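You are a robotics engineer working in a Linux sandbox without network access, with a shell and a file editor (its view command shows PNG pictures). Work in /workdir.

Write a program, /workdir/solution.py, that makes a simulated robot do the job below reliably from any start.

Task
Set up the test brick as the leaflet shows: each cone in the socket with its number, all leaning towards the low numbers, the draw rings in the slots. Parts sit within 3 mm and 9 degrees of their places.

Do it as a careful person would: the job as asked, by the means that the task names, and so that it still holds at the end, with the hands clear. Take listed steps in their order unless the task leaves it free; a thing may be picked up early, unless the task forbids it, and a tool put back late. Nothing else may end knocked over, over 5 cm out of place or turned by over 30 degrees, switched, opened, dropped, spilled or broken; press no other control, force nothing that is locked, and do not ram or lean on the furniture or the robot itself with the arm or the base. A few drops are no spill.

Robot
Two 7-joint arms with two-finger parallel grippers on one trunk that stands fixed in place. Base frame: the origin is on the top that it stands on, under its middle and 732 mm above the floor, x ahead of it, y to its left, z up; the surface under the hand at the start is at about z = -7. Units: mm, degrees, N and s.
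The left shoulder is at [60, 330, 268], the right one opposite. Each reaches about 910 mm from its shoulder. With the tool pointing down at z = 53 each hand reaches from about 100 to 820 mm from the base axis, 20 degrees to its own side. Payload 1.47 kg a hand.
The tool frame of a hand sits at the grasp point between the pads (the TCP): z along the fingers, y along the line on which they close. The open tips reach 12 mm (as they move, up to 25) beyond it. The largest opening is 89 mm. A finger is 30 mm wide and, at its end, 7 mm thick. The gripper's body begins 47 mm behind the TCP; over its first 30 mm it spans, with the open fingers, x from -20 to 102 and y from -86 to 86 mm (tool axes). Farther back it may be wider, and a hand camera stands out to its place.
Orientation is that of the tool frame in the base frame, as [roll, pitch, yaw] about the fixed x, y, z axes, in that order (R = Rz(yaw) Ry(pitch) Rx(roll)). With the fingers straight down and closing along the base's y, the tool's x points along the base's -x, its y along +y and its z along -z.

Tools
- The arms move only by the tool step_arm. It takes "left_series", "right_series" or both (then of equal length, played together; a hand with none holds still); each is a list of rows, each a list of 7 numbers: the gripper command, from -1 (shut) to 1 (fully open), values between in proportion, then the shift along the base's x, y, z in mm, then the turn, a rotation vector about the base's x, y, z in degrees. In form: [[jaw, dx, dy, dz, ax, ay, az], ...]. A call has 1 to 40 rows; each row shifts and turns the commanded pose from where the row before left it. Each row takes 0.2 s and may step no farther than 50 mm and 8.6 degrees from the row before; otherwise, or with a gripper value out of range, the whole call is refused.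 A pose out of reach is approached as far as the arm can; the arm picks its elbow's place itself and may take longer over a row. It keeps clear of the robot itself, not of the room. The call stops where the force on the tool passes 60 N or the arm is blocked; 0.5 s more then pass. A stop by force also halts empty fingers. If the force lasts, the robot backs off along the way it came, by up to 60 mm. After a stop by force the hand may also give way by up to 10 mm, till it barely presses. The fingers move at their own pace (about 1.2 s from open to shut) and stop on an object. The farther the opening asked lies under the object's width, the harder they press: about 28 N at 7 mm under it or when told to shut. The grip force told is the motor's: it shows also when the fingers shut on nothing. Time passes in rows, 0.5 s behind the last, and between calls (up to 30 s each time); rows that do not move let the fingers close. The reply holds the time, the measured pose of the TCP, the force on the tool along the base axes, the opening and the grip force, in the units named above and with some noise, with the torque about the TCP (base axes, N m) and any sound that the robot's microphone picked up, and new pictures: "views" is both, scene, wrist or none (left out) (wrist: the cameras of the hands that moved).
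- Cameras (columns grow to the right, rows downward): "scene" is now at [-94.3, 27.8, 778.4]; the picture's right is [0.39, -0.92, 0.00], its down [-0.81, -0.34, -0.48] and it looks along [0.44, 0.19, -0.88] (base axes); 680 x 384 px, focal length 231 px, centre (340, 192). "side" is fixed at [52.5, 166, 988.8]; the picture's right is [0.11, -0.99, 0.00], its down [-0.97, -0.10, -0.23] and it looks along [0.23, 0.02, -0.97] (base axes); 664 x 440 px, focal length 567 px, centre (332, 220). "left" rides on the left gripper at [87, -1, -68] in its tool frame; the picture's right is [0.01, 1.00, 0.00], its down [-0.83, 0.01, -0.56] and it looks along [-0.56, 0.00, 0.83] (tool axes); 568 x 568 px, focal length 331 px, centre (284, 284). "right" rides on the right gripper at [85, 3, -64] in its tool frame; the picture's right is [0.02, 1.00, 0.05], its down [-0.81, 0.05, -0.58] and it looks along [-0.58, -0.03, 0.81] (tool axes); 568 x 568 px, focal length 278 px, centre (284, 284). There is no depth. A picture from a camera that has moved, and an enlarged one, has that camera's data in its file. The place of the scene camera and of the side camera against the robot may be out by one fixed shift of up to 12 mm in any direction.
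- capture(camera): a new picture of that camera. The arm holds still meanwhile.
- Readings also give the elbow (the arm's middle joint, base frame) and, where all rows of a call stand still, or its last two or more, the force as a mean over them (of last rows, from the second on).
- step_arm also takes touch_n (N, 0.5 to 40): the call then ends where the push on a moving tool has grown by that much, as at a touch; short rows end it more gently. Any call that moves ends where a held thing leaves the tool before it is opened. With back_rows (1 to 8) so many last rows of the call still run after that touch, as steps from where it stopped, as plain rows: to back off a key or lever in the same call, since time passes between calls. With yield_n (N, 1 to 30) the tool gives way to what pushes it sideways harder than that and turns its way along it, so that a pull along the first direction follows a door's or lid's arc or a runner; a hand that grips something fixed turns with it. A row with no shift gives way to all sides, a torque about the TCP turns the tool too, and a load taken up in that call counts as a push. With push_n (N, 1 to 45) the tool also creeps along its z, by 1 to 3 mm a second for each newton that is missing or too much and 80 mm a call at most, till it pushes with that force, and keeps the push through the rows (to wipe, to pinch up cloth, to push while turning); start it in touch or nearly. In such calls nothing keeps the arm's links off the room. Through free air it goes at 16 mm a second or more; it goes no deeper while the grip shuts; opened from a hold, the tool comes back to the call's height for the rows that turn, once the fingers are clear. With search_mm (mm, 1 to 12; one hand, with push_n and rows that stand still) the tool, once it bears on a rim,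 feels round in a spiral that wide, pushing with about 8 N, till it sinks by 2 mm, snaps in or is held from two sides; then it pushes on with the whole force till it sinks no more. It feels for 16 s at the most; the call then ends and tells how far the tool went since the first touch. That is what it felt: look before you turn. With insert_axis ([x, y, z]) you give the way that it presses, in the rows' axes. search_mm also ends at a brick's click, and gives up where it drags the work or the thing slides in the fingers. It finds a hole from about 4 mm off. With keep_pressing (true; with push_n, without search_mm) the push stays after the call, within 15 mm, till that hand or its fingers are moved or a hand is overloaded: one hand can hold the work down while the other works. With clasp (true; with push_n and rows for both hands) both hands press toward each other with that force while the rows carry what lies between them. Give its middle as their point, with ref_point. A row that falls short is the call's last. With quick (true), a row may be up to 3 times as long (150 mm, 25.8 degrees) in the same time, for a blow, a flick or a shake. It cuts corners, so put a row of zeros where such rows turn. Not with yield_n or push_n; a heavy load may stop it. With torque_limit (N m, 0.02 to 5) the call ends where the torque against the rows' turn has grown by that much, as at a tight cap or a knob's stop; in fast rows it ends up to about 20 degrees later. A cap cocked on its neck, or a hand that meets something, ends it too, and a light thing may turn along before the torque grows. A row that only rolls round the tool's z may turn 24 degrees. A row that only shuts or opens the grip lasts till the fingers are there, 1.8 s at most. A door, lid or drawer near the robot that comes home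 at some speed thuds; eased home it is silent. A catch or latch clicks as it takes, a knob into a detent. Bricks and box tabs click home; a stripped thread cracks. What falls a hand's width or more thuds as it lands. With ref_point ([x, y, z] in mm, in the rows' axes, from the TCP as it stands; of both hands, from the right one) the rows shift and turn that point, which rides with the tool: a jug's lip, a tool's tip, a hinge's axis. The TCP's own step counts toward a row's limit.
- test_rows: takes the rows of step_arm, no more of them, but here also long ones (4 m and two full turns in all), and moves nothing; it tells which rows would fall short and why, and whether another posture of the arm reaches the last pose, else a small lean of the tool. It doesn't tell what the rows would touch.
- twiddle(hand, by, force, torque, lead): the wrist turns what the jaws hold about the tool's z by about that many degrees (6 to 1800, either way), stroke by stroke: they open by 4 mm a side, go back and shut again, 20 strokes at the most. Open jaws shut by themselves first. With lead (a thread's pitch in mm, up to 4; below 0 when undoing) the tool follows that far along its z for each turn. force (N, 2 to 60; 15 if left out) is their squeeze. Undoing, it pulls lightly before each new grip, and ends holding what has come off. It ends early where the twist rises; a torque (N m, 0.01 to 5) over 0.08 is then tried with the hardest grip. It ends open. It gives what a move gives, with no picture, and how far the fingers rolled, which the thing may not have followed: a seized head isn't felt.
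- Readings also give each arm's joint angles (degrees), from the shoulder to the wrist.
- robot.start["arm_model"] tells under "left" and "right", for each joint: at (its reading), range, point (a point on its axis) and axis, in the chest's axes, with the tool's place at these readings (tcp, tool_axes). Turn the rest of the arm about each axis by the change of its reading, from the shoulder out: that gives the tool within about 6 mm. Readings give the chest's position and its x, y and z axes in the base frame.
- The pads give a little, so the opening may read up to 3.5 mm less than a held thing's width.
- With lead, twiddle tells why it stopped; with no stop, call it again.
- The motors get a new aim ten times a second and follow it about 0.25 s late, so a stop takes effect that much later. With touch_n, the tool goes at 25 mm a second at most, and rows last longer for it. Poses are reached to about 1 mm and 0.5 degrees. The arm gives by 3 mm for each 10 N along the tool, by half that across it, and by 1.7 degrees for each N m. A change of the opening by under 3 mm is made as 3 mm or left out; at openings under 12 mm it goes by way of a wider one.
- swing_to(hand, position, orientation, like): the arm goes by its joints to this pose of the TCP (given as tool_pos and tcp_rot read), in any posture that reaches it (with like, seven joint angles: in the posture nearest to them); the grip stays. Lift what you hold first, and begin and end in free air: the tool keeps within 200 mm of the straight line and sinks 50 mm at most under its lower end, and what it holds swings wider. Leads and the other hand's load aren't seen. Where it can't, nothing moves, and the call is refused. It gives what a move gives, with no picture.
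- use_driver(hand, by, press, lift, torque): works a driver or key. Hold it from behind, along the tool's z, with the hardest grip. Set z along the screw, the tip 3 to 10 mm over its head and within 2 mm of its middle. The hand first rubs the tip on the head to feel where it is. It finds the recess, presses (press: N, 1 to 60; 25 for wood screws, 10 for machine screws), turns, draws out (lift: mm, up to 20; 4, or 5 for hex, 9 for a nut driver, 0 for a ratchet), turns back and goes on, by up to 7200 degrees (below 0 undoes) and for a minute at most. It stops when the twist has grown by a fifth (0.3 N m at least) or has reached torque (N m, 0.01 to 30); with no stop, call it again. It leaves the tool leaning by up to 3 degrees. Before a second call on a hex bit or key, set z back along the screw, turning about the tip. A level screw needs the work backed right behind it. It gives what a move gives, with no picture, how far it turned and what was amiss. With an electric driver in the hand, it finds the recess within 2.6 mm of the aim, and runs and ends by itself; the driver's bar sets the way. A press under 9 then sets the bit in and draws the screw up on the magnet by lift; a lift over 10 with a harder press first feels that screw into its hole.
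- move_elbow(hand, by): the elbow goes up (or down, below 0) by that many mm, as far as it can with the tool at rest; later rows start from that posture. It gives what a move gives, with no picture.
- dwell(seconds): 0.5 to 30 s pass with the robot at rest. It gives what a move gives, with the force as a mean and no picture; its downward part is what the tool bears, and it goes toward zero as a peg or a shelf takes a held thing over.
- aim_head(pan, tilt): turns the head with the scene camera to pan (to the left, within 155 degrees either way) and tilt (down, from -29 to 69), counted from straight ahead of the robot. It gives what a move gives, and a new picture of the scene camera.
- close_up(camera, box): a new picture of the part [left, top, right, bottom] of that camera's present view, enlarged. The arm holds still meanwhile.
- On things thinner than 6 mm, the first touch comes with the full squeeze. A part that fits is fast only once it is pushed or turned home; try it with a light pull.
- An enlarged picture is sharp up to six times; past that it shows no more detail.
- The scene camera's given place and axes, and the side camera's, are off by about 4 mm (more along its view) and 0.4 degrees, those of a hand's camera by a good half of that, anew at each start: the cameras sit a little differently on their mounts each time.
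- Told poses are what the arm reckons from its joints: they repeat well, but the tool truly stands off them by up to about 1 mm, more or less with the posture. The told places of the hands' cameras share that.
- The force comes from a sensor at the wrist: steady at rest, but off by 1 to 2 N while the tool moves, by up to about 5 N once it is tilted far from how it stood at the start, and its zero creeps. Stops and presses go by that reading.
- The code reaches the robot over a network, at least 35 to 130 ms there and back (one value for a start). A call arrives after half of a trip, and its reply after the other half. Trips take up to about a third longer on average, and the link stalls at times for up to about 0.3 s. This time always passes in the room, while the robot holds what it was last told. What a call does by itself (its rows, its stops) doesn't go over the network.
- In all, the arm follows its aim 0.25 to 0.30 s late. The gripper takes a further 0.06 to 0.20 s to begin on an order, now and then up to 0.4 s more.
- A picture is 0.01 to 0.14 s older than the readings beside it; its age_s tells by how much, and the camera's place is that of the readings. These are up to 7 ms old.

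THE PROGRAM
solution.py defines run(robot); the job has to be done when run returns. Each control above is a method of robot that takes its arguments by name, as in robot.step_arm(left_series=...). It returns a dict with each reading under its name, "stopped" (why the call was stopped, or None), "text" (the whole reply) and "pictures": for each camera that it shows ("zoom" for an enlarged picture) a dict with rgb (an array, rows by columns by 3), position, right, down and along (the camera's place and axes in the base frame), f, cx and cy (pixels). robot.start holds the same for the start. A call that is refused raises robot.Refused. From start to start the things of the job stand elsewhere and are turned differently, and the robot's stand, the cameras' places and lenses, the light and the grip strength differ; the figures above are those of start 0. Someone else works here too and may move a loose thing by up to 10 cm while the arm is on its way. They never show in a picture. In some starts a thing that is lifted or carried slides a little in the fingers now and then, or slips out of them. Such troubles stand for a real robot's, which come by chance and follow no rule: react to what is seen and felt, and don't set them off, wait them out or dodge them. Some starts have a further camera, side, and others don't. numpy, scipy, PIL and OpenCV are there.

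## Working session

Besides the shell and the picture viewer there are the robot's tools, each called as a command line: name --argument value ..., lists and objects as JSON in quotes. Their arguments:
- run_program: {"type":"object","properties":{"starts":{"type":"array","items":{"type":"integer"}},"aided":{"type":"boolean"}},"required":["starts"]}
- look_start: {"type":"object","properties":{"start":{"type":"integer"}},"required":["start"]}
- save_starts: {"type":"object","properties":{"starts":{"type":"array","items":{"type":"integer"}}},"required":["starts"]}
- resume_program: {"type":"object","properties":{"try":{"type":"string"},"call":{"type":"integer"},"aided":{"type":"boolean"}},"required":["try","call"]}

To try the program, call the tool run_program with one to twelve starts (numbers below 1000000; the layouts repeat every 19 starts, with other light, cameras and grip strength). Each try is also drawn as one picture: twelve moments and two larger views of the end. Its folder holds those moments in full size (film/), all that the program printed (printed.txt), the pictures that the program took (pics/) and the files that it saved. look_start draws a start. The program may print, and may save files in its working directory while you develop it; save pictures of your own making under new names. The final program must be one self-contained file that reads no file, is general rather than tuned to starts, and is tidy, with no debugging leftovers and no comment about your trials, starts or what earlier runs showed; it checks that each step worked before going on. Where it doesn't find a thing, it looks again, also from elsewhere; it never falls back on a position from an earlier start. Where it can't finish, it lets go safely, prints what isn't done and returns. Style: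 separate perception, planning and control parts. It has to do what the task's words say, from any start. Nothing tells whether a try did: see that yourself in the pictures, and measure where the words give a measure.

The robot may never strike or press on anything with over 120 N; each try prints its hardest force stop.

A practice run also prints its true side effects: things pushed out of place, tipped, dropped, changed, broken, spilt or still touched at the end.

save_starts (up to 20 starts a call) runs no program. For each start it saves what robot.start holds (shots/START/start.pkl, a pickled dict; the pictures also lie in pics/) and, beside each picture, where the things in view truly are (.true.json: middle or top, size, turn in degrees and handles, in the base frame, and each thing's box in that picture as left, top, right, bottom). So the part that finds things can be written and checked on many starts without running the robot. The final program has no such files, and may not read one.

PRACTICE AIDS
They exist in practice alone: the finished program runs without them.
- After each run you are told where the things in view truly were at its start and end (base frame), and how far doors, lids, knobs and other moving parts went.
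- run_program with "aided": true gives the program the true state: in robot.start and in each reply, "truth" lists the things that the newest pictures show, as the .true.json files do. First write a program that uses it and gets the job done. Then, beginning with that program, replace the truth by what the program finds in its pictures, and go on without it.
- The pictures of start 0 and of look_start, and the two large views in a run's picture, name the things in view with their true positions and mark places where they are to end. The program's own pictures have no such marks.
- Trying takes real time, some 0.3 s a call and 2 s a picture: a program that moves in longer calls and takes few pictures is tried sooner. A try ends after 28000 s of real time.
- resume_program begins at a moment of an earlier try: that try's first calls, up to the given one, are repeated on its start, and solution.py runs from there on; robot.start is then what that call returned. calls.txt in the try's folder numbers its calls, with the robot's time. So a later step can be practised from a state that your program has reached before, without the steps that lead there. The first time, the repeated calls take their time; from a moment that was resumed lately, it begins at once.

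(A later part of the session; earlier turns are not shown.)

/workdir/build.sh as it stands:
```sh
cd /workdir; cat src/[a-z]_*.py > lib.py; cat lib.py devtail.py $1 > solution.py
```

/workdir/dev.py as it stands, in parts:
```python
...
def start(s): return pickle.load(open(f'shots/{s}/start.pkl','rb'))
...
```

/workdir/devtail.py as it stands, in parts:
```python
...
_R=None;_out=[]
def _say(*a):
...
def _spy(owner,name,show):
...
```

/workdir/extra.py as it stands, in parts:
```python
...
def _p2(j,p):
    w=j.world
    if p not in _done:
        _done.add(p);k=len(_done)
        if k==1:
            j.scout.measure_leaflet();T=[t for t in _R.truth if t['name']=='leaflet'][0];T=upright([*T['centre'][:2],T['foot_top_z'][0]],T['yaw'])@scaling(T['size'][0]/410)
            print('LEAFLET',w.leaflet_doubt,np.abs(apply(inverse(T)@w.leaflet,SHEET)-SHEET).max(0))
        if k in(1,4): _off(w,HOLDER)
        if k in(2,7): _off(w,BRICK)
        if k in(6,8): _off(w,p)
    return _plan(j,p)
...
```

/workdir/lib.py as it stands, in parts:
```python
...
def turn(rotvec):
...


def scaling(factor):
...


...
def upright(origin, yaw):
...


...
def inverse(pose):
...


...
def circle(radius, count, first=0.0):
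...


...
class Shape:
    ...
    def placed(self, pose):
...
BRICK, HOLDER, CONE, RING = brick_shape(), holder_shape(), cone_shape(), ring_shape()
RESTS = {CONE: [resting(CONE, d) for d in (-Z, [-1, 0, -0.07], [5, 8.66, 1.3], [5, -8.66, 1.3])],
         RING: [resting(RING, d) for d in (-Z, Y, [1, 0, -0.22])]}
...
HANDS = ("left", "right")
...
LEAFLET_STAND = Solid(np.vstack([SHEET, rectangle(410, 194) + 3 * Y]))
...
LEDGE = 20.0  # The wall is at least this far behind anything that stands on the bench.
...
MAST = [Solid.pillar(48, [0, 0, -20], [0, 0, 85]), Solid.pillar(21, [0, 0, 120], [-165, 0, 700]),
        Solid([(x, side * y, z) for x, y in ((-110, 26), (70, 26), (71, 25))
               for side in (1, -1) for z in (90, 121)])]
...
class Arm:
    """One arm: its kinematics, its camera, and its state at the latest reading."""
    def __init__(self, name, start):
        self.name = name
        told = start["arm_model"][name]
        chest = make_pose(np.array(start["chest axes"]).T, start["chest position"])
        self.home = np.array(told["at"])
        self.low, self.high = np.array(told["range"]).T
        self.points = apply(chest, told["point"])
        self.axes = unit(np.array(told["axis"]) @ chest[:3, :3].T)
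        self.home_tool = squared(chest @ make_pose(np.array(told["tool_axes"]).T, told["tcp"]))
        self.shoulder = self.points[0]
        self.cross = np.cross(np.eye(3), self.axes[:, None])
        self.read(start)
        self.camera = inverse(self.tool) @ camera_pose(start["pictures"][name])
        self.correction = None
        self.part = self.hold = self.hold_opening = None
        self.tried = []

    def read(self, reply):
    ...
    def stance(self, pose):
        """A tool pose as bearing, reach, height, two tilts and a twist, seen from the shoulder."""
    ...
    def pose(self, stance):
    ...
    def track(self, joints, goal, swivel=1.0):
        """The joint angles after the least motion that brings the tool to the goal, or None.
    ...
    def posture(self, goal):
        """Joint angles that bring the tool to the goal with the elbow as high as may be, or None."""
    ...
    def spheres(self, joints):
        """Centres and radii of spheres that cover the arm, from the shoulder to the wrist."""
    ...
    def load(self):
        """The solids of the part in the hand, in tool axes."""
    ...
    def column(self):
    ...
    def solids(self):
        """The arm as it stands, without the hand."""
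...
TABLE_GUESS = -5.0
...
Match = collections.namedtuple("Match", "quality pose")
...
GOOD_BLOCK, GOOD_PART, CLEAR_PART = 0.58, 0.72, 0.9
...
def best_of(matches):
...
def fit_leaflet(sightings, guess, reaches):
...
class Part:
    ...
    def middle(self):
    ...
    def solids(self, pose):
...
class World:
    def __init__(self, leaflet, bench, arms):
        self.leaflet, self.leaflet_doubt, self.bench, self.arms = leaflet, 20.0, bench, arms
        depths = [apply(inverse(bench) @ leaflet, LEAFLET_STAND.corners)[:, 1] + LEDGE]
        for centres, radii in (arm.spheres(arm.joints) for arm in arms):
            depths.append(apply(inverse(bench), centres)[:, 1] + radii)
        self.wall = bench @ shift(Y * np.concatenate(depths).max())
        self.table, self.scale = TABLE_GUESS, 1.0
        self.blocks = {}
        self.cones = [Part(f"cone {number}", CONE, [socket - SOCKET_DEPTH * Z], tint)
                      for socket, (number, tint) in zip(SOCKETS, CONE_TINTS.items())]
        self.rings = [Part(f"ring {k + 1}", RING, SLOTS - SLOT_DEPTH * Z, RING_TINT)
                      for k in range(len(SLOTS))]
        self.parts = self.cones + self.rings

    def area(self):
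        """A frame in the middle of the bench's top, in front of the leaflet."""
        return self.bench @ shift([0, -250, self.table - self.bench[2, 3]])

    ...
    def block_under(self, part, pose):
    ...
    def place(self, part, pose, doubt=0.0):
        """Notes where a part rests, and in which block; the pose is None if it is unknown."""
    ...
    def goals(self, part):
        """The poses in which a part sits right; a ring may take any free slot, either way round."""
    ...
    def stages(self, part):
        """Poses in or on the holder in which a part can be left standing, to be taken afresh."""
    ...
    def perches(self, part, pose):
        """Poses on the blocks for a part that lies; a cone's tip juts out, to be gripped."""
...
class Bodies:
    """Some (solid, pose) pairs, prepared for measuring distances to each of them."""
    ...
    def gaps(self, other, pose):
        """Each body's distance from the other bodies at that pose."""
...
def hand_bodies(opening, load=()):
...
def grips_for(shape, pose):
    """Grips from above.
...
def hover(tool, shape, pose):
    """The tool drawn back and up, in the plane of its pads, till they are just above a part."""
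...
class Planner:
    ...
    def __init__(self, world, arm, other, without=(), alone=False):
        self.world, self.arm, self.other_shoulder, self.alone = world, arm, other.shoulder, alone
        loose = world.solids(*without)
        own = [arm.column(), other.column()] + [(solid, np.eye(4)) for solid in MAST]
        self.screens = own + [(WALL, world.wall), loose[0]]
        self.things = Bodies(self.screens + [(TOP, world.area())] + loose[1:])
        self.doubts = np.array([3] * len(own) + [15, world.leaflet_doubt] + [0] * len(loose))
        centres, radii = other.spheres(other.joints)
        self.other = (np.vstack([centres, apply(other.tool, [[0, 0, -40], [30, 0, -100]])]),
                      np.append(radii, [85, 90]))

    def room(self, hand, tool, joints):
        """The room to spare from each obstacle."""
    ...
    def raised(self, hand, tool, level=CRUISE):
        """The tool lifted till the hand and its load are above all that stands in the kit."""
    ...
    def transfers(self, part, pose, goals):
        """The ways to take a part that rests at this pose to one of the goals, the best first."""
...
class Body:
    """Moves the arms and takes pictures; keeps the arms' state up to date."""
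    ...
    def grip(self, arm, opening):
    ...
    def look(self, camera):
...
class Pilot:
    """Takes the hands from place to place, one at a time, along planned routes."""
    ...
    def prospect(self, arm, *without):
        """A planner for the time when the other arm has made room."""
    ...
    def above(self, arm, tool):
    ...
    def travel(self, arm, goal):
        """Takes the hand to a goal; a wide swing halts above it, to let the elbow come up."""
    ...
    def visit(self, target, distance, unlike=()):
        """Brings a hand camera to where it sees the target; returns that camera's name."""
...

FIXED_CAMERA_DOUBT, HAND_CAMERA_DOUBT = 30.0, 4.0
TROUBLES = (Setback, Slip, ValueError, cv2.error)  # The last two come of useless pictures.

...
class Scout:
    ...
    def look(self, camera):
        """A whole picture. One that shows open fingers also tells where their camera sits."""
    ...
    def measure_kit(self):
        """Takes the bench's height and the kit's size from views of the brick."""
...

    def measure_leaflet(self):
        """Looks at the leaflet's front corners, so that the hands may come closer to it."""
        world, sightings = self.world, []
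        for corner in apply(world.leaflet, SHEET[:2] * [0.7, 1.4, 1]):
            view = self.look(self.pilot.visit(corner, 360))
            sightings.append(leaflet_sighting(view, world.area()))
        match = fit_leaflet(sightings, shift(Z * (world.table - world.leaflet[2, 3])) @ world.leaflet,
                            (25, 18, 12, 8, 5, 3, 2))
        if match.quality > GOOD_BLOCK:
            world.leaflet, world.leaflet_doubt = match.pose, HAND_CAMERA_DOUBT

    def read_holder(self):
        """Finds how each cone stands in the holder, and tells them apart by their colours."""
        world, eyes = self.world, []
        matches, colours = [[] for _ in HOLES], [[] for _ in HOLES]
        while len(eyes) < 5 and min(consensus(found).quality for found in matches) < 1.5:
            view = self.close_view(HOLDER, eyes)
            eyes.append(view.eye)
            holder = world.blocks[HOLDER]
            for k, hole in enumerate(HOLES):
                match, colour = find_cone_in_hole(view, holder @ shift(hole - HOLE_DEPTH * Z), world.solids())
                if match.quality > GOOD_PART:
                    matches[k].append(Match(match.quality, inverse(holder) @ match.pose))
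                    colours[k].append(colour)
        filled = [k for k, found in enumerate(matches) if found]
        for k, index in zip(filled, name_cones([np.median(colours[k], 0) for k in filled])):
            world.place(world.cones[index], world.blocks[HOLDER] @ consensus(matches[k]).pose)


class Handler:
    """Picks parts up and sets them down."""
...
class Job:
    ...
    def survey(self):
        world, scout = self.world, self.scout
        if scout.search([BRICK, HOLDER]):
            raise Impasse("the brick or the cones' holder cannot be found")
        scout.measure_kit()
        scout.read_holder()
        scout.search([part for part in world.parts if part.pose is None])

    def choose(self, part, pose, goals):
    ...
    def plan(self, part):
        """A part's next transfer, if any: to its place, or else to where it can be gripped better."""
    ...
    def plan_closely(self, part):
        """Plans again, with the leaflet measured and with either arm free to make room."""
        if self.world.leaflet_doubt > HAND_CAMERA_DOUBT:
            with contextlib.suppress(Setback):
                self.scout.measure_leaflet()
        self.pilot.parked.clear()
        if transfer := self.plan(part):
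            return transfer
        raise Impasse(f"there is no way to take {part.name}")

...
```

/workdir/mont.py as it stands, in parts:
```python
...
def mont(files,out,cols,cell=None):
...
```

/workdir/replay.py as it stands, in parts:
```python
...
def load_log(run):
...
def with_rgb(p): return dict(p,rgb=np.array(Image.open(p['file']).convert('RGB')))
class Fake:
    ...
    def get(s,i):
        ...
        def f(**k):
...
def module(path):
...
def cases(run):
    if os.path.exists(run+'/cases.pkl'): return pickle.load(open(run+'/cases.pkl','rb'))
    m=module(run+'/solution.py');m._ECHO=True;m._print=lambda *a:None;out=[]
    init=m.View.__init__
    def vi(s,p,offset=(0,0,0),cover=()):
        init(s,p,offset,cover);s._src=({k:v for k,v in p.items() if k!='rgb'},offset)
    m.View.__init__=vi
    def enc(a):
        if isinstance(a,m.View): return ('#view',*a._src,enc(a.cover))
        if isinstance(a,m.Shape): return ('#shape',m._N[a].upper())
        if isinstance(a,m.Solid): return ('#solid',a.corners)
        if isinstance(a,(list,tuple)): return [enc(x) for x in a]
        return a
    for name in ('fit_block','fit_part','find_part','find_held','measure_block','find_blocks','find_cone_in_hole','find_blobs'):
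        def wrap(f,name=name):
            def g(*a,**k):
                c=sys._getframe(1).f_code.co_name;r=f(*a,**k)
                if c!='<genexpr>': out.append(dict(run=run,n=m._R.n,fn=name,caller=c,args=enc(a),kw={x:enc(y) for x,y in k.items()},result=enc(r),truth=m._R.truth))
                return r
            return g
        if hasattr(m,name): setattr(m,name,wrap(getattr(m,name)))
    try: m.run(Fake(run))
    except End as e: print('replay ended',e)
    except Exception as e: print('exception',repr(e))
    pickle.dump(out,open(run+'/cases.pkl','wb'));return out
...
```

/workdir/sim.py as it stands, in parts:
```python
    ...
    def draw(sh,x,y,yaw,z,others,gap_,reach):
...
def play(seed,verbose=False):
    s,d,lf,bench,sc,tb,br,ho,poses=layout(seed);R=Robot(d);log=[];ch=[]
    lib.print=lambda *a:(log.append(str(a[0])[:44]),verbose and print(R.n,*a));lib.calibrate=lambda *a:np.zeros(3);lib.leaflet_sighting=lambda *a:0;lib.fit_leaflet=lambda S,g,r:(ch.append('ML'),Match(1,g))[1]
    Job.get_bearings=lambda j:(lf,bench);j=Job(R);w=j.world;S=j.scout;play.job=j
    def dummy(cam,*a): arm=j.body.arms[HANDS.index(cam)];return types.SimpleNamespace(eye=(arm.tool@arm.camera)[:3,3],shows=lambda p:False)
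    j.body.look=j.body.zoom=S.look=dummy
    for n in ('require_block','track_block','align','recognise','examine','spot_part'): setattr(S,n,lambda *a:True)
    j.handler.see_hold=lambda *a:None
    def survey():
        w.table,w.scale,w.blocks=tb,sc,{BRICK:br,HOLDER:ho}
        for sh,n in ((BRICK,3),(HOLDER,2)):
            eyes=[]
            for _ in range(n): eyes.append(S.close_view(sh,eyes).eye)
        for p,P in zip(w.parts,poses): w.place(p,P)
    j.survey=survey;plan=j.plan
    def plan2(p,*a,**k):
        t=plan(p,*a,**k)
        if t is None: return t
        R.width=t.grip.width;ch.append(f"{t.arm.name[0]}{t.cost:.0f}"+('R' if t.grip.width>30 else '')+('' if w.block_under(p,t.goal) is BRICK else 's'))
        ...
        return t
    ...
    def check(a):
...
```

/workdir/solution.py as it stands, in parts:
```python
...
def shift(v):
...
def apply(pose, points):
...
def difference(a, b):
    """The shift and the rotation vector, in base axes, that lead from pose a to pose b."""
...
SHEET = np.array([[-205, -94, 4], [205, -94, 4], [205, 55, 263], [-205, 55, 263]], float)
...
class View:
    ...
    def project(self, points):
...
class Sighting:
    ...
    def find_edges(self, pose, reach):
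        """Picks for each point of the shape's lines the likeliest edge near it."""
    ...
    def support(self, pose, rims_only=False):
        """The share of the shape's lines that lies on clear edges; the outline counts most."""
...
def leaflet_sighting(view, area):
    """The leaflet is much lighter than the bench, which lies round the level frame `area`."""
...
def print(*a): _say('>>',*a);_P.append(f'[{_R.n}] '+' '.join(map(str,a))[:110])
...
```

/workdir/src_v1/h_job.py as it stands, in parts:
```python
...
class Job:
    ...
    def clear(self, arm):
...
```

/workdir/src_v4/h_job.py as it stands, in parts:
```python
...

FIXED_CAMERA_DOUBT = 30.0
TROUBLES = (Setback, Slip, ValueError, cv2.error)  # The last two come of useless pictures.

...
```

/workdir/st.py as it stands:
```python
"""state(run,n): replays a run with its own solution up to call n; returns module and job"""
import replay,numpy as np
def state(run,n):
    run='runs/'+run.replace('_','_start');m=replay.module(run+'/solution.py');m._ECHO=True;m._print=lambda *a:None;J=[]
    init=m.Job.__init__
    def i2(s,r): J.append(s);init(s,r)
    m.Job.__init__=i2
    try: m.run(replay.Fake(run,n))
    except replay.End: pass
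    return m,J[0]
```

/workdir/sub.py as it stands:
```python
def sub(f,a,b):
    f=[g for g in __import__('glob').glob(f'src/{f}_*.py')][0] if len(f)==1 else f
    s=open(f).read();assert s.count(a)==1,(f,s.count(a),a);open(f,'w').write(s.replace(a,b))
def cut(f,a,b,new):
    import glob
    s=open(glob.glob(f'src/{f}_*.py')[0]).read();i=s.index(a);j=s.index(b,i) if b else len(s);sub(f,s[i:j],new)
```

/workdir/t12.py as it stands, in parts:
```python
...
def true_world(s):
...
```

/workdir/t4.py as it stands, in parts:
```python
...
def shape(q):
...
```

```bash
cd /workdir && export OMP_NUM_THREADS=1 && cat > t59.py <<'E'
from t12 import *
import replay
run='runs/'+sys.argv[1].replace('_','_start');m=replay.module(run+'/solution.py');m._ECHO=True;m._print=lambda *a:None;f=m.fit_leaflet;ims=[];f2=m.find_leaflet
def g(S,G,r):
    x=f(S,G,r)
    if len(S)>1:
        print([s.support(x.pose) for s in S],difference(G,x.pose))
        for s in S: s.find_edges(G,3);im=draw(s,G);s.find_edges(x.pose,3);ims.append(draw(s,x.pose,im))
    return x
def g2(v):
    P=f2(v);s=m.leaflet_sighting(v,shift([250,0,0]));s.find_edges(P,6);c=np.int32(v.project(apply(P,SHEET.mean(0)))*3).clip(284);ims.append(draw(s,P,k=3)[c[1]-284:c[1]+284,c[0]-284:c[0]+284]);return P
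m.fit_leaflet=g;m.find_leaflet=g2
try: m.run(replay.Fake(run,int(sys.argv[2])))
except replay.End: pass
mont(ims,'v/a.png',3,520)
E
python3 t59.py 025_157 55
```

```text
[0.3137581400466259, 0.563706108898524] (array([17.3,  6.4,  0.1]), array([0. , 0. , 2.2]))
```

View /workdir/v/a.png

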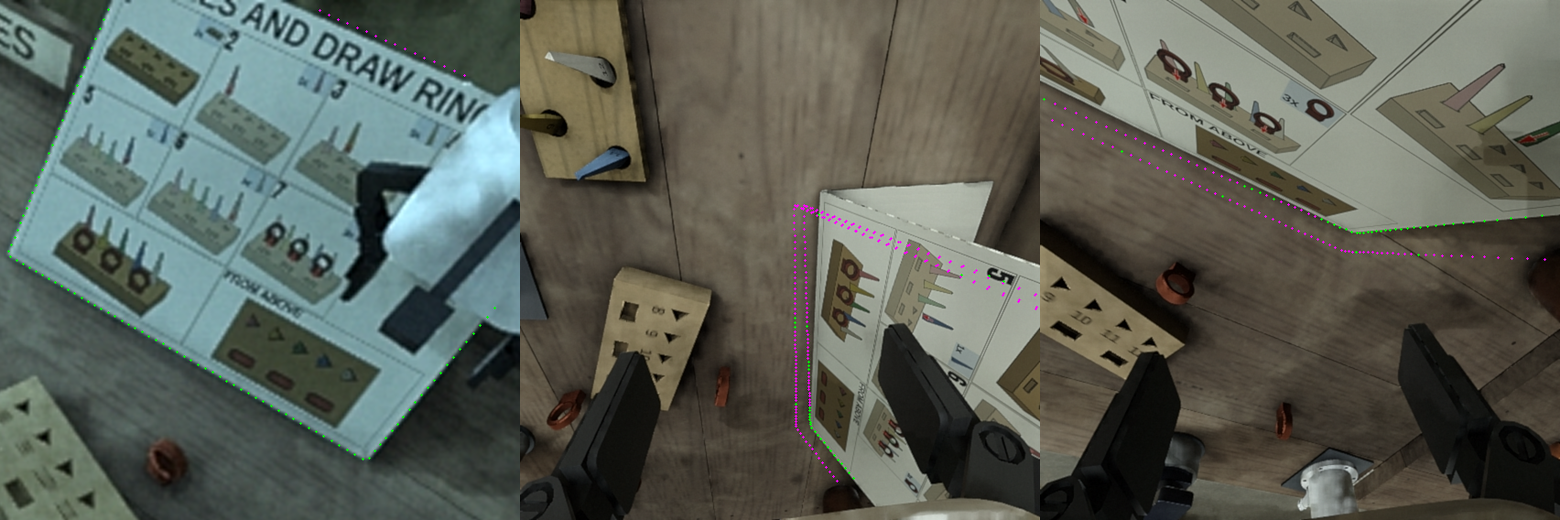

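```bash
cd /workdir && export OMP_NUM_THREADS=1 && cat > e.py <<'E'
from sub import *
cut('e','''        self.leaflet, self.leaflet_doubt, self.bench, self.arms''','''        self.table, self.scale = TABLE_GUESS''','''        self.bench, self.arms = bench, arms
        self.depth_of_arms = max((apply(inverse(bench), centres)[:, 1] + radii).max()
                                 for centres, radii in (arm.spheres(arm.joints) for arm in arms))
        self.leaflet_berth = 20.0
        self.place_leaflet(leaflet, self.leaflet_berth)
''')
sub('e','''    def area(self):''','''    def place_leaflet(self, pose, doubt):
        """Notes where the leaflet stands; the wall is behind it, and behind the arms at the start."""
        depth = apply(inverse(self.bench) @ pose, LEAFLET_STAND.corners)[:, 1].max() + LEDGE
        self.leaflet, self.leaflet_doubt = pose, doubt
        self.wall = self.bench @ shift(Y * max(depth, self.depth_of_arms))

    def area(self):''')
sub('f','world.leaflet_doubt]','world.leaflet_berth]')
sub('h','FIXED_CAMERA_DOUBT, HAND_CAMERA_DOUBT = 30.0, 4.0\n','FIXED_CAMERA_DOUBT = 30.0\n')
cut('h','''    def measure_leaflet(self):''','''    def read_holder''','''    def measure_leaflet(self):
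        """Looks at both ends of the leaflet from the front, to know how near the hands may come."""
        world, sightings = self.world, []
        for side in (-1, 1):
            target, *flanks = apply(world.leaflet, [[110 * side, -130, 0], [330 * side, -130, 300],
                                                    [110 * side, 90, 300]])
            view = self.look(self.pilot.visit(target, 360, flanks))
            sightings.append(leaflet_sighting(view, world.area()))
        guess = shift(Z * (world.table - world.leaflet[2, 3])) @ world.leaflet
        match = best_of(fit_leaflet(sightings, guess @ shift(aside), (25, 18, 12, 8, 5, 3, 2))
                        for aside in [np.zeros(3), *circle(18, 6)])
        if match.quality > GOOD_BLOCK:
            world.place_leaflet(match.pose, doubt=4.0)

''')
cut('h','''        """Plans again, with the leaflet measured''','''        self.pilot.parked.clear()''','''        """Plans again, closer to the leaflet and with either arm free to make room."""
        self.world.leaflet_berth = self.world.leaflet_doubt
''')
sub('h','''        scout.measure_kit()
''','''        scout.measure_kit()
        with contextlib.suppress(Setback):
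            scout.measure_leaflet()
''')
sub('sim.py',"        for p,P in zip(w.parts,poses): w.place(p,P)","        S.measure_leaflet()\n        for p,P in zip(w.parts,poses): w.place(p,P)")
sub('sim.py',"(ch.append('ML'),Match(1,g))[1]","Match(1,g)")
s=open('extra.py').read();i=s.index('        if k==1:');j=s.index('        if k in(1,4)');open('extra_moved.py','w').write(s[:i]+s[j:])
open('devtail.py','a').write('''def _lf(c,r,w,p,doubt):
    for T in [t for t in _R.truth or [] if t['name']=='leaflet']:
        T=upright([*T['centre'][:2],T['foot_top_z'][0]],T['yaw'])@scaling(T['size'][0]/410);_say('LEAFLET',doubt,np.abs(apply(inverse(T)@w.leaflet,SHEET)-SHEET).max(0))
_spy(World,'place_leaflet',_lf)
_spy(_G,'fit_leaflet',lambda c,r,S,*a:len(S)>1 and _say('  leaflet fit',float(r.quality)))
''')
E
python3 e.py; cat > extra_drop.py <<'E'
# development only: a part is let fall on its way, to practise the recovery
_put=Handler.put;_done=set();_rng=None
def _put2(h,arm,goal):
    global _rng
    w=h.world;p=arm.part;_rng=_rng or np.random.default_rng(int(abs(w.table*1e4)))
    if p not in _done:
        _done.add(p)
        if len(_done) in (6,8) or len(_done)==1+int(abs(w.table*1e4))%5:
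            T=h.pilot.above(arm,goal@inverse(arm.hold));a,b=arm.stance(h.pilot.above(arm,arm.tool)),arm.stance(T);u=_rng.uniform(.1,1.05);s=a+(b-a)*u
            h.pilot.travel(arm,arm.pose(s));print('DROP',p.name,round(u,2));h.body.grip(arm,arm.opening+25);h.body.grip(arm,0)
    return _put(h,arm,goal)
Handler.put=_put2
E
sh build.sh extra_drop.py; python3 sim.py 12 65
```

```text
12 L15 ok r3 r3 r3 r3 r3 r3 r3 r6s r3 n174 rows959 worst[25, 6, 140] 14s 
65 L9 ok l3 l3 l3 l3 l3 l4 l4 l11R n172 rows904 worst[26, 6, 107] 16s 
```

run_program --starts '[157,160,162,163,164,165]' --aided true

```text
start 157: the program ran to its end; ended at 562 s after 439 calls; force stops 0; side effects: none; picture: runs/026_start157/film.png
truly, at the start (base frame, mm): firing cone middle [205.0, 589.0, 39.0], turned 42.0 degrees; firing cone middle [207.0, 504.0, 39.0], turned -95.0 degrees; firing cone middle [255.0, 617.0, 39.0], turned 35.0 degrees; firing cone middle [261.0, 479.0, 39.0], turned 20.0 degrees; firing cone middle [257.0, 547.0, 39.0], turned -41.0 degrees; draw ring middle [365.0, 161.0, 22.0], turned -100.0 degrees; draw ring middle [202.0, -107.0, 22.0], turned -168.0 degrees; draw ring middle [141.0, 111.0, 22.0], turned 23.0 degrees; leaflet middle [595.0, 258.0, 136.0], turned -82.0 degrees; test brick middle [264.0, 231.0, 11.0], turned -106.0 degrees; cone holder middle [233.0, 546.0, 4.0], turned -87.0 degrees
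truly, at the end (base frame, mm): firing cone middle [315.0, 297.0, 52.0], turned -107.0 degrees; firing cone middle [303.0, 259.0, 52.0], turned -107.0 degrees; firing cone middle [292.0, 221.0, 52.0], turned -106.0 degrees; firing cone middle [280.0, 184.0, 52.0], turned -107.0 degrees; firing cone middle [269.0, 146.0, 52.0], turned -107.0 degrees; draw ring middle [238.0, 236.0, 43.0], turned -107.0 degrees; draw ring middle [257.0, 299.0, 43.0], turned -107.0 degrees; draw ring middle [219.0, 173.0, 43.0], turned -107.0 degrees; brush jar middle [648.0, -259.0, 63.0], turned -176.0 degrees
[130] DROP cone 10 0.7
[132] cone 10 slipped out of the fingers
[282] DROP ring 1 0.54
[284] ring 1 slipped out of the fingers
[398] DROP ring 2 0.2
[400] ring 2 slipped out of the fingers
[437] All cones and rings sit in the brick.
cpu 76

start 160: the program ran to its end; ended at 712 s after 534 calls; force stops 0; side effects: none; picture: runs/026_start160/film.png
truly, at the start (base frame, mm): firing cone middle [225.0, 107.0, 35.0], turned -86.0 degrees; firing cone middle [214.0, 174.0, 35.0], turned -126.0 degrees; firing cone middle [238.0, 43.0, 35.0], turned 157.0 degrees; firing cone middle [170.0, 139.0, 35.0], turned -75.0 degrees; firing cone middle [181.0, 60.0, 35.0], turned 135.0 degrees; draw ring middle [454.0, -259.0, 18.0], turned -105.0 degrees; draw ring middle [394.0, -366.0, 18.0], turned 109.0 degrees; draw ring middle [438.0, -409.0, 18.0], turned -59.0 degrees; leaflet middle [623.0, -95.0, 121.0], turned -74.0 degrees; test brick middle [283.0, -166.0, 7.0], turned -35.0 degrees
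truly, at the end (base frame, mm): firing cone middle [231.0, -99.0, 48.0], turned -35.0 degrees; firing cone middle [262.0, -122.0, 48.0], turned -35.0 degrees; firing cone middle [295.0, -144.0, 48.0], turned -36.0 degrees; firing cone middle [326.0, -167.0, 48.0], turned -35.0 degrees; firing cone middle [358.0, -190.0, 48.0], turned -37.0 degrees; draw ring middle [318.0, -227.0, 39.0], turned -35.0 degrees; draw ring middle [264.0, -190.0, 39.0], turned -35.0 degrees; draw ring middle [211.0, -152.0, 39.0], turned 144.0 degrees
[169] DROP cone 12 1.04
[171] cone 12 slipped out of the fingers
[179] cone 12 is not where it was
[189] cone 12 is not where it was
[198] cone 12 is not where it was
[286] DROP ring 1 0.55
[288] ring 1 slipped out of the fingers
[412] DROP ring 3 0.94
[414] ring 3 slipped out of the fingers
[534] All cones and rings sit in the brick.
cpu 126

start 162: the program ran to its end; ended at 544 s after 385 calls; force stops 0; side effects: cone was dropped, not set down; picture: runs/026_start162/film.png
truly, at the start (base frame, mm): firing cone middle [177.0, -2.0, 40.0], turned -63.0 degrees; firing cone middle [231.0, 111.0, 40.0], turned -71.0 degrees; firing cone middle [229.0, -30.0, 40.0], turned -179.0 degrees; firing cone middle [176.0, 86.0, 40.0], turned -161.0 degrees; firing cone middle [225.0, 43.0, 40.0], turned 114.0 degrees; draw ring middle [175.0, -227.0, 23.0], turned 73.0 degrees; draw ring middle [378.0, -398.0, 23.0], turned -102.0 degrees; draw ring middle [512.0, -368.0, 23.0], turned -109.0 degrees; leaflet middle [582.0, -118.0, 126.0], turned -95.0 degrees; cone holder middle [203.0, 41.0, 4.0], turned -91.0 degrees; test brick middle [274.0, -277.0, 11.0], turned -100.0 degrees
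truly, at the end (base frame, mm): firing cone middle [160.0, -48.0, 15.0], turned -90.0 degrees; firing cone middle [308.0, -238.0, 54.0], turned -101.0 degrees; firing cone middle [300.0, -278.0, 54.0], turned -101.0 degrees; firing cone middle [293.0, -318.0, 54.0], turned -101.0 degrees; firing cone middle [285.0, -359.0, 54.0], turned -101.0 degrees; draw ring middle [243.0, -269.0, 44.0], turned -101.0 degrees; draw ring middle [370.0, -246.0, 3.0], turned 115.0 degrees; draw ring middle [256.0, -201.0, 44.0], turned 78.0 degrees
[55] DROP cone 8 0.25
[57] cone 8 slipped out of the fingers
[61] there is no way to take cone 8
[203] DROP ring 1 0.31
[205] ring 1 slipped out of the fingers
[214] there is no way to take ring 1
[265] DROP ring 2 0.42
[267] ring 2 slipped out of the fingers
[271] there is no way to take ring 2
[277] there is no way to take cone 8
[368] there is no way to take ring 2
[375] there is no way to take cone 8
[381] there is no way to take ring 2
[385] Not done: cone 8, ring 2.
cpu 91

start 163: the program ran to its end; ended at 774 s after 568 calls; force stops 0; side effects: none; picture: runs/026_start163/film.png
truly, at the start (base frame, mm): firing cone middle [347.0, 505.0, 34.0], turned 97.0 degrees; firing cone middle [339.0, 385.0, 34.0], turned -99.0 degrees; firing cone middle [309.0, 460.0, 34.0], turned -64.0 degrees; firing cone middle [369.0, 440.0, 34.0], turned 152.0 degrees; firing cone middle [392.0, 378.0, 34.0], turned 153.0 degrees; draw ring middle [194.0, 107.0, 18.0], turned -26.0 degrees; draw ring middle [467.0, 81.0, 18.0], turned 50.0 degrees; draw ring middle [436.0, 157.0, 18.0], turned -169.0 degrees; cone holder middle [347.0, 431.0, 0.0], turned -69.0 degrees; leaflet middle [648.0, 241.0, 135.0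], turned -88.0 degrees; test brick middle [318.0, 172.0, 6.0], turned -94.0 degrees
truly, at the end (base frame, mm): firing cone middle [350.0, 252.0, 47.0], turned -94.0 degrees; firing cone middle [347.0, 213.0, 47.0], turned -94.0 degrees; firing cone middle [344.0, 173.0, 47.0], turned -94.0 degrees; firing cone middle [341.0, 134.0, 47.0], turned -94.0 degrees; firing cone middle [338.0, 94.0, 47.0], turned -94.0 degrees; draw ring middle [289.0, 176.0, 38.0], turned -94.0 degrees; draw ring middle [294.0, 242.0, 38.0], turned 85.0 degrees; draw ring middle [284.0, 110.0, 38.0], turned 86.0 degrees; brush jar middle [595.0, -333.0, 61.0], turned -132.0 degrees
[170] DROP cone 12 0.16
[172] cone 12 slipped out of the fingers
[230] there is no way to take cone 12
[252] DROP ring 3 0.79
[254] ring 3 slipped out of the fingers
[335] DROP ring 1 0.53
[337] ring 1 slipped out of the fingers
[519] the place for cone 12 is not where it was
[568] All cones and rings sit in the brick.
cpu 123

start 164: the program ran to its end; ended at 629 s after 484 calls; force stops 0; side effects: none; picture: runs/026_start164/film.png
truly, at the start (base frame, mm): firing cone middle [189.0, 123.0, 37.0], turned 168.0 degrees; firing cone middle [169.0, 67.0, 37.0], turned -94.0 degrees; firing cone middle [282.0, 18.0, 37.0], turned -145.0 degrees; firing cone middle [227.0, 3.0, 37.0], turned 51.0 degrees; firing cone middle [235.0, 69.0, 37.0], turned 20.0 degrees; draw ring middle [429.0, -375.0, 20.0], turned 60.0 degrees; draw ring middle [513.0, -119.0, 20.0], turned 84.0 degrees; draw ring middle [601.0, -331.0, 20.0], turned 110.0 degrees; leaflet middle [589.0, 56.0, 119.0], turned -41.0 degrees; test brick middle [350.0, -224.0, 8.0], turned -81.0 degrees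; cone holder middle [217.0, 52.0, 1.0], turned -49.0 degrees
truly, at the end (base frame, mm): firing cone middle [369.0, -139.0, 51.0], turned -82.0 degrees; firing cone middle [375.0, -180.0, 51.0], turned -82.0 degrees; firing cone middle [381.0, -221.0, 51.0], turned -82.0 degrees; firing cone middle [386.0, -261.0, 51.0], turned -82.0 degrees; firing cone middle [392.0, -301.0, 51.0], turned -80.0 degrees; draw ring middle [314.0, -162.0, 41.0], turned 98.0 degrees; draw ring middle [333.0, -297.0, 41.0], turned 98.0 degrees; draw ring middle [324.0, -230.0, 41.0], turned -82.0 degrees
[176] DROP cone 12 0.19
[178] cone 12 slipped out of the fingers
[274] DROP ring 1 0.86
[276] ring 1 slipped out of the fingers
[302] the place for ring 1 is not where it was
[394] DROP ring 2 0.6
[396] ring 2 slipped out of the fingers
[421] the right arm has no clear way
[430] the right arm has no clear way
[438] the right arm has no clear way
[484] All cones and rings sit in the brick.
cpu 105

start 165: the program ran to its end; ended at 397 s after 300 calls; force stops 0; side effects: none; picture: runs/026_start165/film.png
truly, at the start (base frame, mm): firing cone middle [248.0, 46.0, 44.0], turned -97.0 degrees; firing cone middle [392.0, 60.0, 44.0], turned -60.0 degrees; firing cone middle [280.0, -6.0, 44.0], turned -144.0 degrees; firing cone middle [367.0, 6.0, 44.0], turned 152.0 degrees; firing cone middle [321.0, 54.0, 44.0], turned 26.0 degrees; draw ring middle [913.0, -162.0, 26.0], turned 74.0 degrees; draw ring middle [541.0, 66.0, 26.0], turned -160.0 degrees; draw ring middle [812.0, -157.0, 26.0], turned -118.0 degrees; test brick middle [611.0, -128.0, 14.0], turned 37.0 degrees; leaflet middle [685.0, 204.0, 136.0], turned -15.0 degrees; cone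 holder middle [323.0, 28.0, 7.0], turned 6.0 degrees
truly, at the end (base frame, mm): firing cone middle [525.0, -161.0, 58.0], turned 37.0 degrees; firing cone middle [558.0, -136.0, 58.0], turned 37.0 degrees; firing cone middle [592.0, -110.0, 58.0], turned 37.0 degrees; firing cone middle [497.0, -77.0, 6.0], turned 135.0 degrees; firing cone middle [659.0, -59.0, 58.0], turned 37.0 degrees; draw ring middle [929.0, 32.0, 19.0], turned 42.0 degrees; draw ring middle [684.0, -114.0, 49.0], turned -143.0 degrees; draw ring middle [572.0, -199.0, 49.0], turned -143.0 degrees
[135] DROP cone 11 0.26
[137] cone 11 slipped out of the fingers
[141] there is no way to take cone 11
[192] DROP ring 2 0.68
[194] ring 2 slipped out of the fingers
[274] DROP ring 1 0.24
[276] ring 1 slipped out of the fingers
[280] there is no way to take ring 1
[290] there is no way to take cone 11
[296] there is no way to take ring 1
[300] Not done: cone 11, ring 1.
cpu 61
```

```bash
cd /workdir && export OMP_NUM_THREADS=1 && grep -h -E "LEAFLET" runs/026*/trace.txt | sed 's/  */ /g' | paste - - ; cat > t60.py <<'E'
"""stores worlds at given moments of runs"""
from t12 import *
import st,replay
W=pickle.load(open('worlds.pkl','rb')) if os.path.exists('worlds.pkl') else {};ims=[]
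for x in sys.argv[1:]:
    run,n=x.split(':');m,j=st.state(run,int(n));w=j.world;L=replay.load_log('runs/'+run.replace('_','_start'))
    W[x]=dict(s=int(run.split('_')[1]),leaflet=w.leaflet,bench=w.bench,table=w.table,scale=w.scale,blocks=[w.blocks[m.BRICK],w.blocks[m.HOLDER]],parts=[p.pose for p in w.parts])
    z=[r['pictures']['zoom'] for _,_,r in L[:int(n)+1] if 'zoom' in r.get('pictures',{})][-1];ims.append(replay.with_rgb(z)['rgb'])
pickle.dump(W,open('worlds.pkl','wb'));mont(ims,'v/a.png',5,320)
E
python3 t60.py 026_162:61 026_162:214 026_162:271 026_165:141 026_165:280
```

```text
[0] LEAFLET 20.00 [15. 30. 5.7]	[31] LEAFLET 4.00 [1.6 1.3 0. ]
[0] LEAFLET 20.00 [ 9.2 12.5 3. ]	[32] LEAFLET 4.00 [3.3 2.8 2.5]
[0] LEAFLET 20.00 [ 6.8 16.9 1.9]	[25] LEAFLET 4.00 [4.2 4.7 3.1]
[0] LEAFLET 20.00 [11.3 7.1 3.5]	[31] LEAFLET 4.00 [2.5 0.8 0.6]
[0] LEAFLET 20.00 [7.5 5.7 2. ]	[30] LEAFLET 4.00 [1. 2. 1.]
[0] LEAFLET 20.00 [5.5 7.9 4.7]	[29] LEAFLET 4.00 [2.6 3.8 1.7]
```

View /workdir/v/a.png

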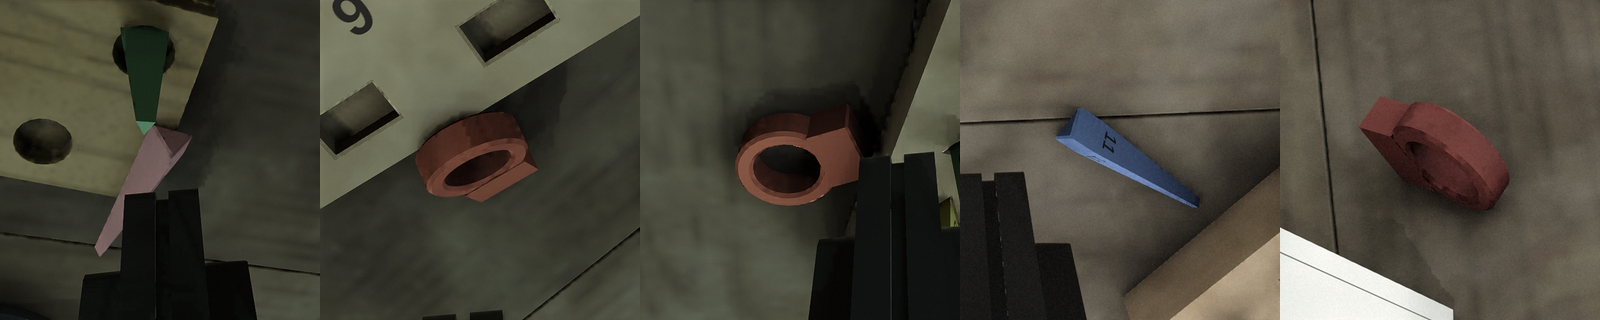

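```bash
cd /workdir && export OMP_NUM_THREADS=1 && cat t40.py; cat > t61.py <<'E'
from t12 import *
import types
NAMES=['owncol','othercol','foot','mast','clamp','wall','leaflet','top','brick','holder']
def job_of(s,w):
    j=Job.__new__(Job);j.body=Body(types.SimpleNamespace(start=start(s)));w.arms=j.body.arms;j.world=w;j.pilot=Pilot(j.body,w);w.leaflet_berth=4;return j
def load(x):
    D=pickle.load(open('worlds.pkl','rb'))[x];w=World(D['leaflet'],D['bench'],[Arm(h,start(D['s']%19)) for h in HANDS]);w.table,w.scale=D['table'],D['scale'];w.blocks=dict(zip((BRICK,HOLDER),D['blocks']))
    for p,P in zip(w.parts,D['parts']): w.place(p,P)
    return job_of(D['s']%19,w)
def why(j,p):
    w=j.world
    for a in j.pilot.arms:
        P=j.pilot.prospect(a,p);out=[]
        for g in grips_for(p.shape,p.pose):
            h=hand_bodies(g.width+10);ab=hover(g.tool,p.shape,p.pose);J=a.posture(g.tool);worst=(99,'')
            for i,T in enumerate([g.tool,ab,P.raised(h,ab)]):
                J=None if J is None else a.track(J,T)
                if J is None or J[3]<30 or J[1]<-85: worst=(-999,'reach');break
                r=P.room(h,T,J);worst=min(worst,(round(r.min()),(NAMES+['part']*30)[r.argmin()]+str(i)))
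            out.append((*worst,round(g.width),round(float(g.cost),1)))
        print('  ',a.name,sorted(out,reverse=True)[:3],[len(P.transfers(p,p.pose,G)) for G in (w.goals(p),w.stages(p),w.perches(p,p.pose))])
if __name__=='__main__':
  for x,k in (('026_162:61',0),('026_162:214',5),('026_162:271',6),('026_165:141',3),('026_165:280',5)):
    j=load(x);p=j.world.parts[k];t=j.plan(p);print(x,p.middle(),p.pose[2,:3],t and (t.cost,t.goal[:3,3]))
    if not t: why(j,p)
E
python3 t61.py
```

```text
from t12 import *
class Bd:
    def other(s,a): return s.arms[a is s.arms[0]]
def job(s):
    w=true_world(s);j=Job.__new__(Job);b=Bd();b.arms=w.arms;j.world=w;j.body=b;j.pilot=Pilot(b,w);A=j.pilot.arms
    for a,o in (A[::-1],A):
        P=Planner(w,a,o);h=hand_bodies(88)
        for T in P.parking_places(h):
            if (r:=next(P.routes(h,T,4),None)): a.tool=T;a.joints=r.joints;break
    j.pilot.parked={A[1]};return j,w
if __name__=='__main__':
 for s in map(int,sys.argv[2:]):
    j,w=job(s);rng=np.random.default_rng(s+int(sys.argv[1]));out=f'{s:2d}'
    for p in w.parts:
        if p.pose is None: continue
        g=w.goals(p)[0];a=p.middle();obs=Bodies(w.solids(p)+[x.column() for x in w.arms]+[(m,np.eye(4)) for m in MAST])
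        while 1:
            c=a+rng.uniform(0,.6)*(g[:3,3]-a)+rng.normal(size=3)*35;k=rng.integers(1,len(RESTS[p.shape]))
            P=turn(Z*rng.uniform(0,360))@scaling(w.scale)@RESTS[p.shape][k];P=shift((c-apply(P,p.shape.middle))*[1,1,0])@P
            bl=w.block_under(p,P);P[2,3]+=w.blocks[bl][2,3] if bl else w.table
            if obs.gaps(Bodies(p.shape.placed(np.eye(4))),P).min()>-.2: break
        w.place(p,P);t0=time.time()
        try:
            t=j.plan(p);kind='G' if any(is_near(t.goal,x,1,1) for x in w.goals(p)) else 'S' if t.goal[2,2]>.8 else 'P';r=f'{kind}{t.cost:.0f}'
        except Setback: r='XXX';pickle.dump(P,open(f'v/fail_{s}_{w.parts.index(p)}.pkl','wb'))
        out+=f" {p.name[0]}{k}{ {BRICK:'b',HOLDER:'h',None:''}[bl]}:{r}({time.time()-t0:.0f}s)";w.place(p,g)
    print(out,flush=True)
026_162:61 [146.43 -52.19  -4.13] [-0.49  0.86 -0.13] None
   right [(-6, 'top0', 10, 4.0), (-6, 'top0', 10, 4.0), (-6, 'holder0', 10, 4.0)] [0, 0, 0]
   left [(-6, 'top0', 10, 4.0), (-6, 'top0', 10, 4.0), (-6, 'holder0', 10, 4.0)] [0, 0, 0]
026_162:214 [ 206.4  -222.11   17.09] [-0.   -0.75  0.66] None
   right [(1, 'brick0', 44, 3.0), (1, 'brick0', 44, 3.0), (0, 'owncol1', 44, 9.5)] [0, 0, 0]
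   left [(1, 'brick0', 44, 3.0), (1, 'brick0', 44, 3.0), (0, 'othercol1', 44, 9.5)] [0, 0, 0]
026_162:271 [ 370.12 -245.61    1.65] [ 0. -1.  0.] None
   right [(3, 'top0', 44, 8.7), (3, 'top0', 44, 6.0), (3, 'top0', 44, 6.0)] [0, 0, 0]
   left [(3, 'top0', 44, 6.0), (3, 'top0', 44, 6.0), (3, 'top0', 44, 3.3)] [0, 0, 0]
026_165:141 [497.08 -76.7    6.08] [1.01 0.   0.07] None
   right [(-5, 'top0', 12, 0.0), (-5, 'top0', 12, 0.0), (-5, 'top0', 12, 0.0)] [0, 0, 0]
   left [(-5, 'top0', 12, 0.0), (-5, 'top0', 12, 0.0), (-5, 'top0', 12, 0.0)] [0, 0, 0]
026_165:280 [929.57  32.07  19.07] [-0.99  0.    0.22] None
   right [(-999, 'reach', 56, 15.9), (-999, 'reach', 56, 15.9), (-999, 'reach', 56, 15.6)] [0, 0, 0]
   left [(-999, 'reach', 56, 15.9), (-999, 'reach', 56, 15.9), (-999, 'reach', 56, 15.6)] [0, 0, 0]
```

```bash
cd /workdir && for f in $(grep -l "slipped" runs/0[012]*/trace.txt); do grep -q DROP $f || { echo == $f; grep -B3 -A8 -m1 "slipped" $f | grep -v -E "blobs|fit_block|settle" | sed 's/  */ /g' | cut -c1-140; }; done | head -70
```

```text
== runs/013_start39/trace.txt
[174] grip 0.00 14.30 [ 0. -0.4 -0.2]
[177] STOP stopped in row 4 (right hand): the held thing left the tool; the commanded pose is now the measured one
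[177] >> ring 1 slipped out of the fingers
[181] spot_part find_part ring 0.81 [ 281.1 -271.3 17.2] yaw -153.9 tilt 77.3 ERR [ 0.1 -0.3 -0.8] 0.1 t78
[181] CHOOSE ring 1 right 5.95 0.00 14.46 [ 14.6 223.7 35.4 0. -0. -168.5] [ 32.7 396. 54.5 -76.2 -13.1 -80.2]
[182] grip 34.46 34.80 [-0.1 -0.3 -0.3]
[185] recognise fit_part ring 0.99 [ 281.4 -270.8 17.2] yaw -153.8 tilt 77.3 ERR [ 0.4 0.2 -0.8] 0.2 t78
== runs/018_start51/trace.txt
[212] grip 0.00 15.20 [-0.1 -0.2 0. ]
[215] STOP stopped in row 4 (right hand): the held thing left the tool; the commanded pose is now the measured one
[215] >> ring 3 slipped out of the fingers
[219] spot_part find_part ring 0.81 [ 841.4 -111.6 18.2] yaw 78.6 tilt 77.3 ERR [ 1.4 1.4 -0.8] -0.4 t78
[219] CHOOSE ring 3 - 99
[219] CHOOSE ring 3 - 99
[219] >> there is no way to take ring 3
== runs/020_start116/trace.txt
[323] grip 0.00 14.80 [-0.1 0.1 0.1]
[326] STOP stopped in row 6 (left hand): the held thing left the tool; the commanded pose is now the measured one
[326] >> ring 1 slipped out of the fingers
[331] spot_part find_part ring 0.68 [125.5 202.1 7.6] yaw -11.5 tilt 90.0 ERR [-0.5 -0.9 1.6] -6.5 t91
[334] find_blocks holder [0.21, 0.2, 0.17, 0.0] [ 68.1 254.7 9.1] yaw 158.9 tilt 0.0
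[335] find_blocks holder [0.22, 0.14, 0.13, 0.13] [ 70. 334.2 9.1] yaw -142.0 tilt 0.0
[336] find_blocks holder [0.15, 0.14, 0.1, 0.07] [403. 21.5 9.1] yaw -145.4 tilt 0.0
```

```bash
cd /workdir && export OMP_NUM_THREADS=1 && cat > t62.py <<'E'
"""planning for fallen parts"""
from t61 import *
import multiprocessing as mp
def case(seed):
    rng=np.random.default_rng(seed);s=seed%19;s=36 if s==17 else s;w=true_world(s);j=job_of(s,w)
    if HOLDER not in w.blocks: return
    k=rng.integers(5,8) if seed%4 else rng.integers(0,5)
    for p in w.parts[:k]: G=w.goals(p);w.place(p,G[rng.integers(len(G))])
    p=w.parts[k];G=w.goals(p);g=G[rng.integers(len(G))];a=p.middle();obs=Bodies(w.solids(p)+[x.column() for x in w.arms]+[(m,np.eye(4)) for m in MAST])
    while 1:
        c=a+rng.uniform(0,1)*(g[:3,3]-a)+rng.normal(size=3)*30;r=rng.integers(p.shape is CONE,len(RESTS[p.shape]))
        P=turn(Z*rng.uniform(0,360))@scaling(w.scale)@RESTS[p.shape][r];P=shift((c-apply(P,p.shape.middle))*[1,1,0])@P
        bl=w.block_under(p,P);P[2,3]+=w.blocks[bl][2,3] if bl else w.table
        if obs.gaps(Bodies(p.shape.placed(np.eye(4))),P).min()>-.2 and (bl is None or rng.uniform()<.3): break
    w.place(p,P);return j,p,f"{p.name[0]}{r}{ {BRICK:'b',HOLDER:'h',None:''}[bl]}"
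def one(seed):
    if not (c:=case(seed)): return
    j,p,tag=c;t0=time.time();j.world.leaflet_doubt=4
    try: t=j.plan_closely(p)
    except Setback: t=None
    return seed,tag,t is not None,time.time()-t0
if __name__=='__main__':
    if sys.argv[1]=='why':
        for x in sys.argv[2:]: j,p,tag=case(int(x));print(x,tag,p.middle());why(j,p)
        sys.exit()
    R=[r for r in mp.Pool(2).map(one,range(*map(int,sys.argv[1].split(':'))),1) if r]
    for tag in sorted({r[1][:2] for r in R}): Q=[r for r in R if r[1][:2]==tag];print(tag,len(Q),'fail',[f'{r[0]}{r[1][2:]}' for r in Q if not r[2]],round(max(r[3] for r in Q)))
E
time python3 t62.py 0:240
```

```text
c1 23 fail ['0', '20b', '56', '68', '168h'] 10
c2 14 fail ['72b', '228'] 11
c3 23 fail ['4', '64h', '116', '192'] 12
r0 65 fail ['14', '31b', '93b'] 4
r1 51 fail ['47', '78', '110', '114'] 32
r2 64 fail ['19', '67', '181'] 8
real	7m14.734s
user	14m10.667s
sys	0m1.755s
```

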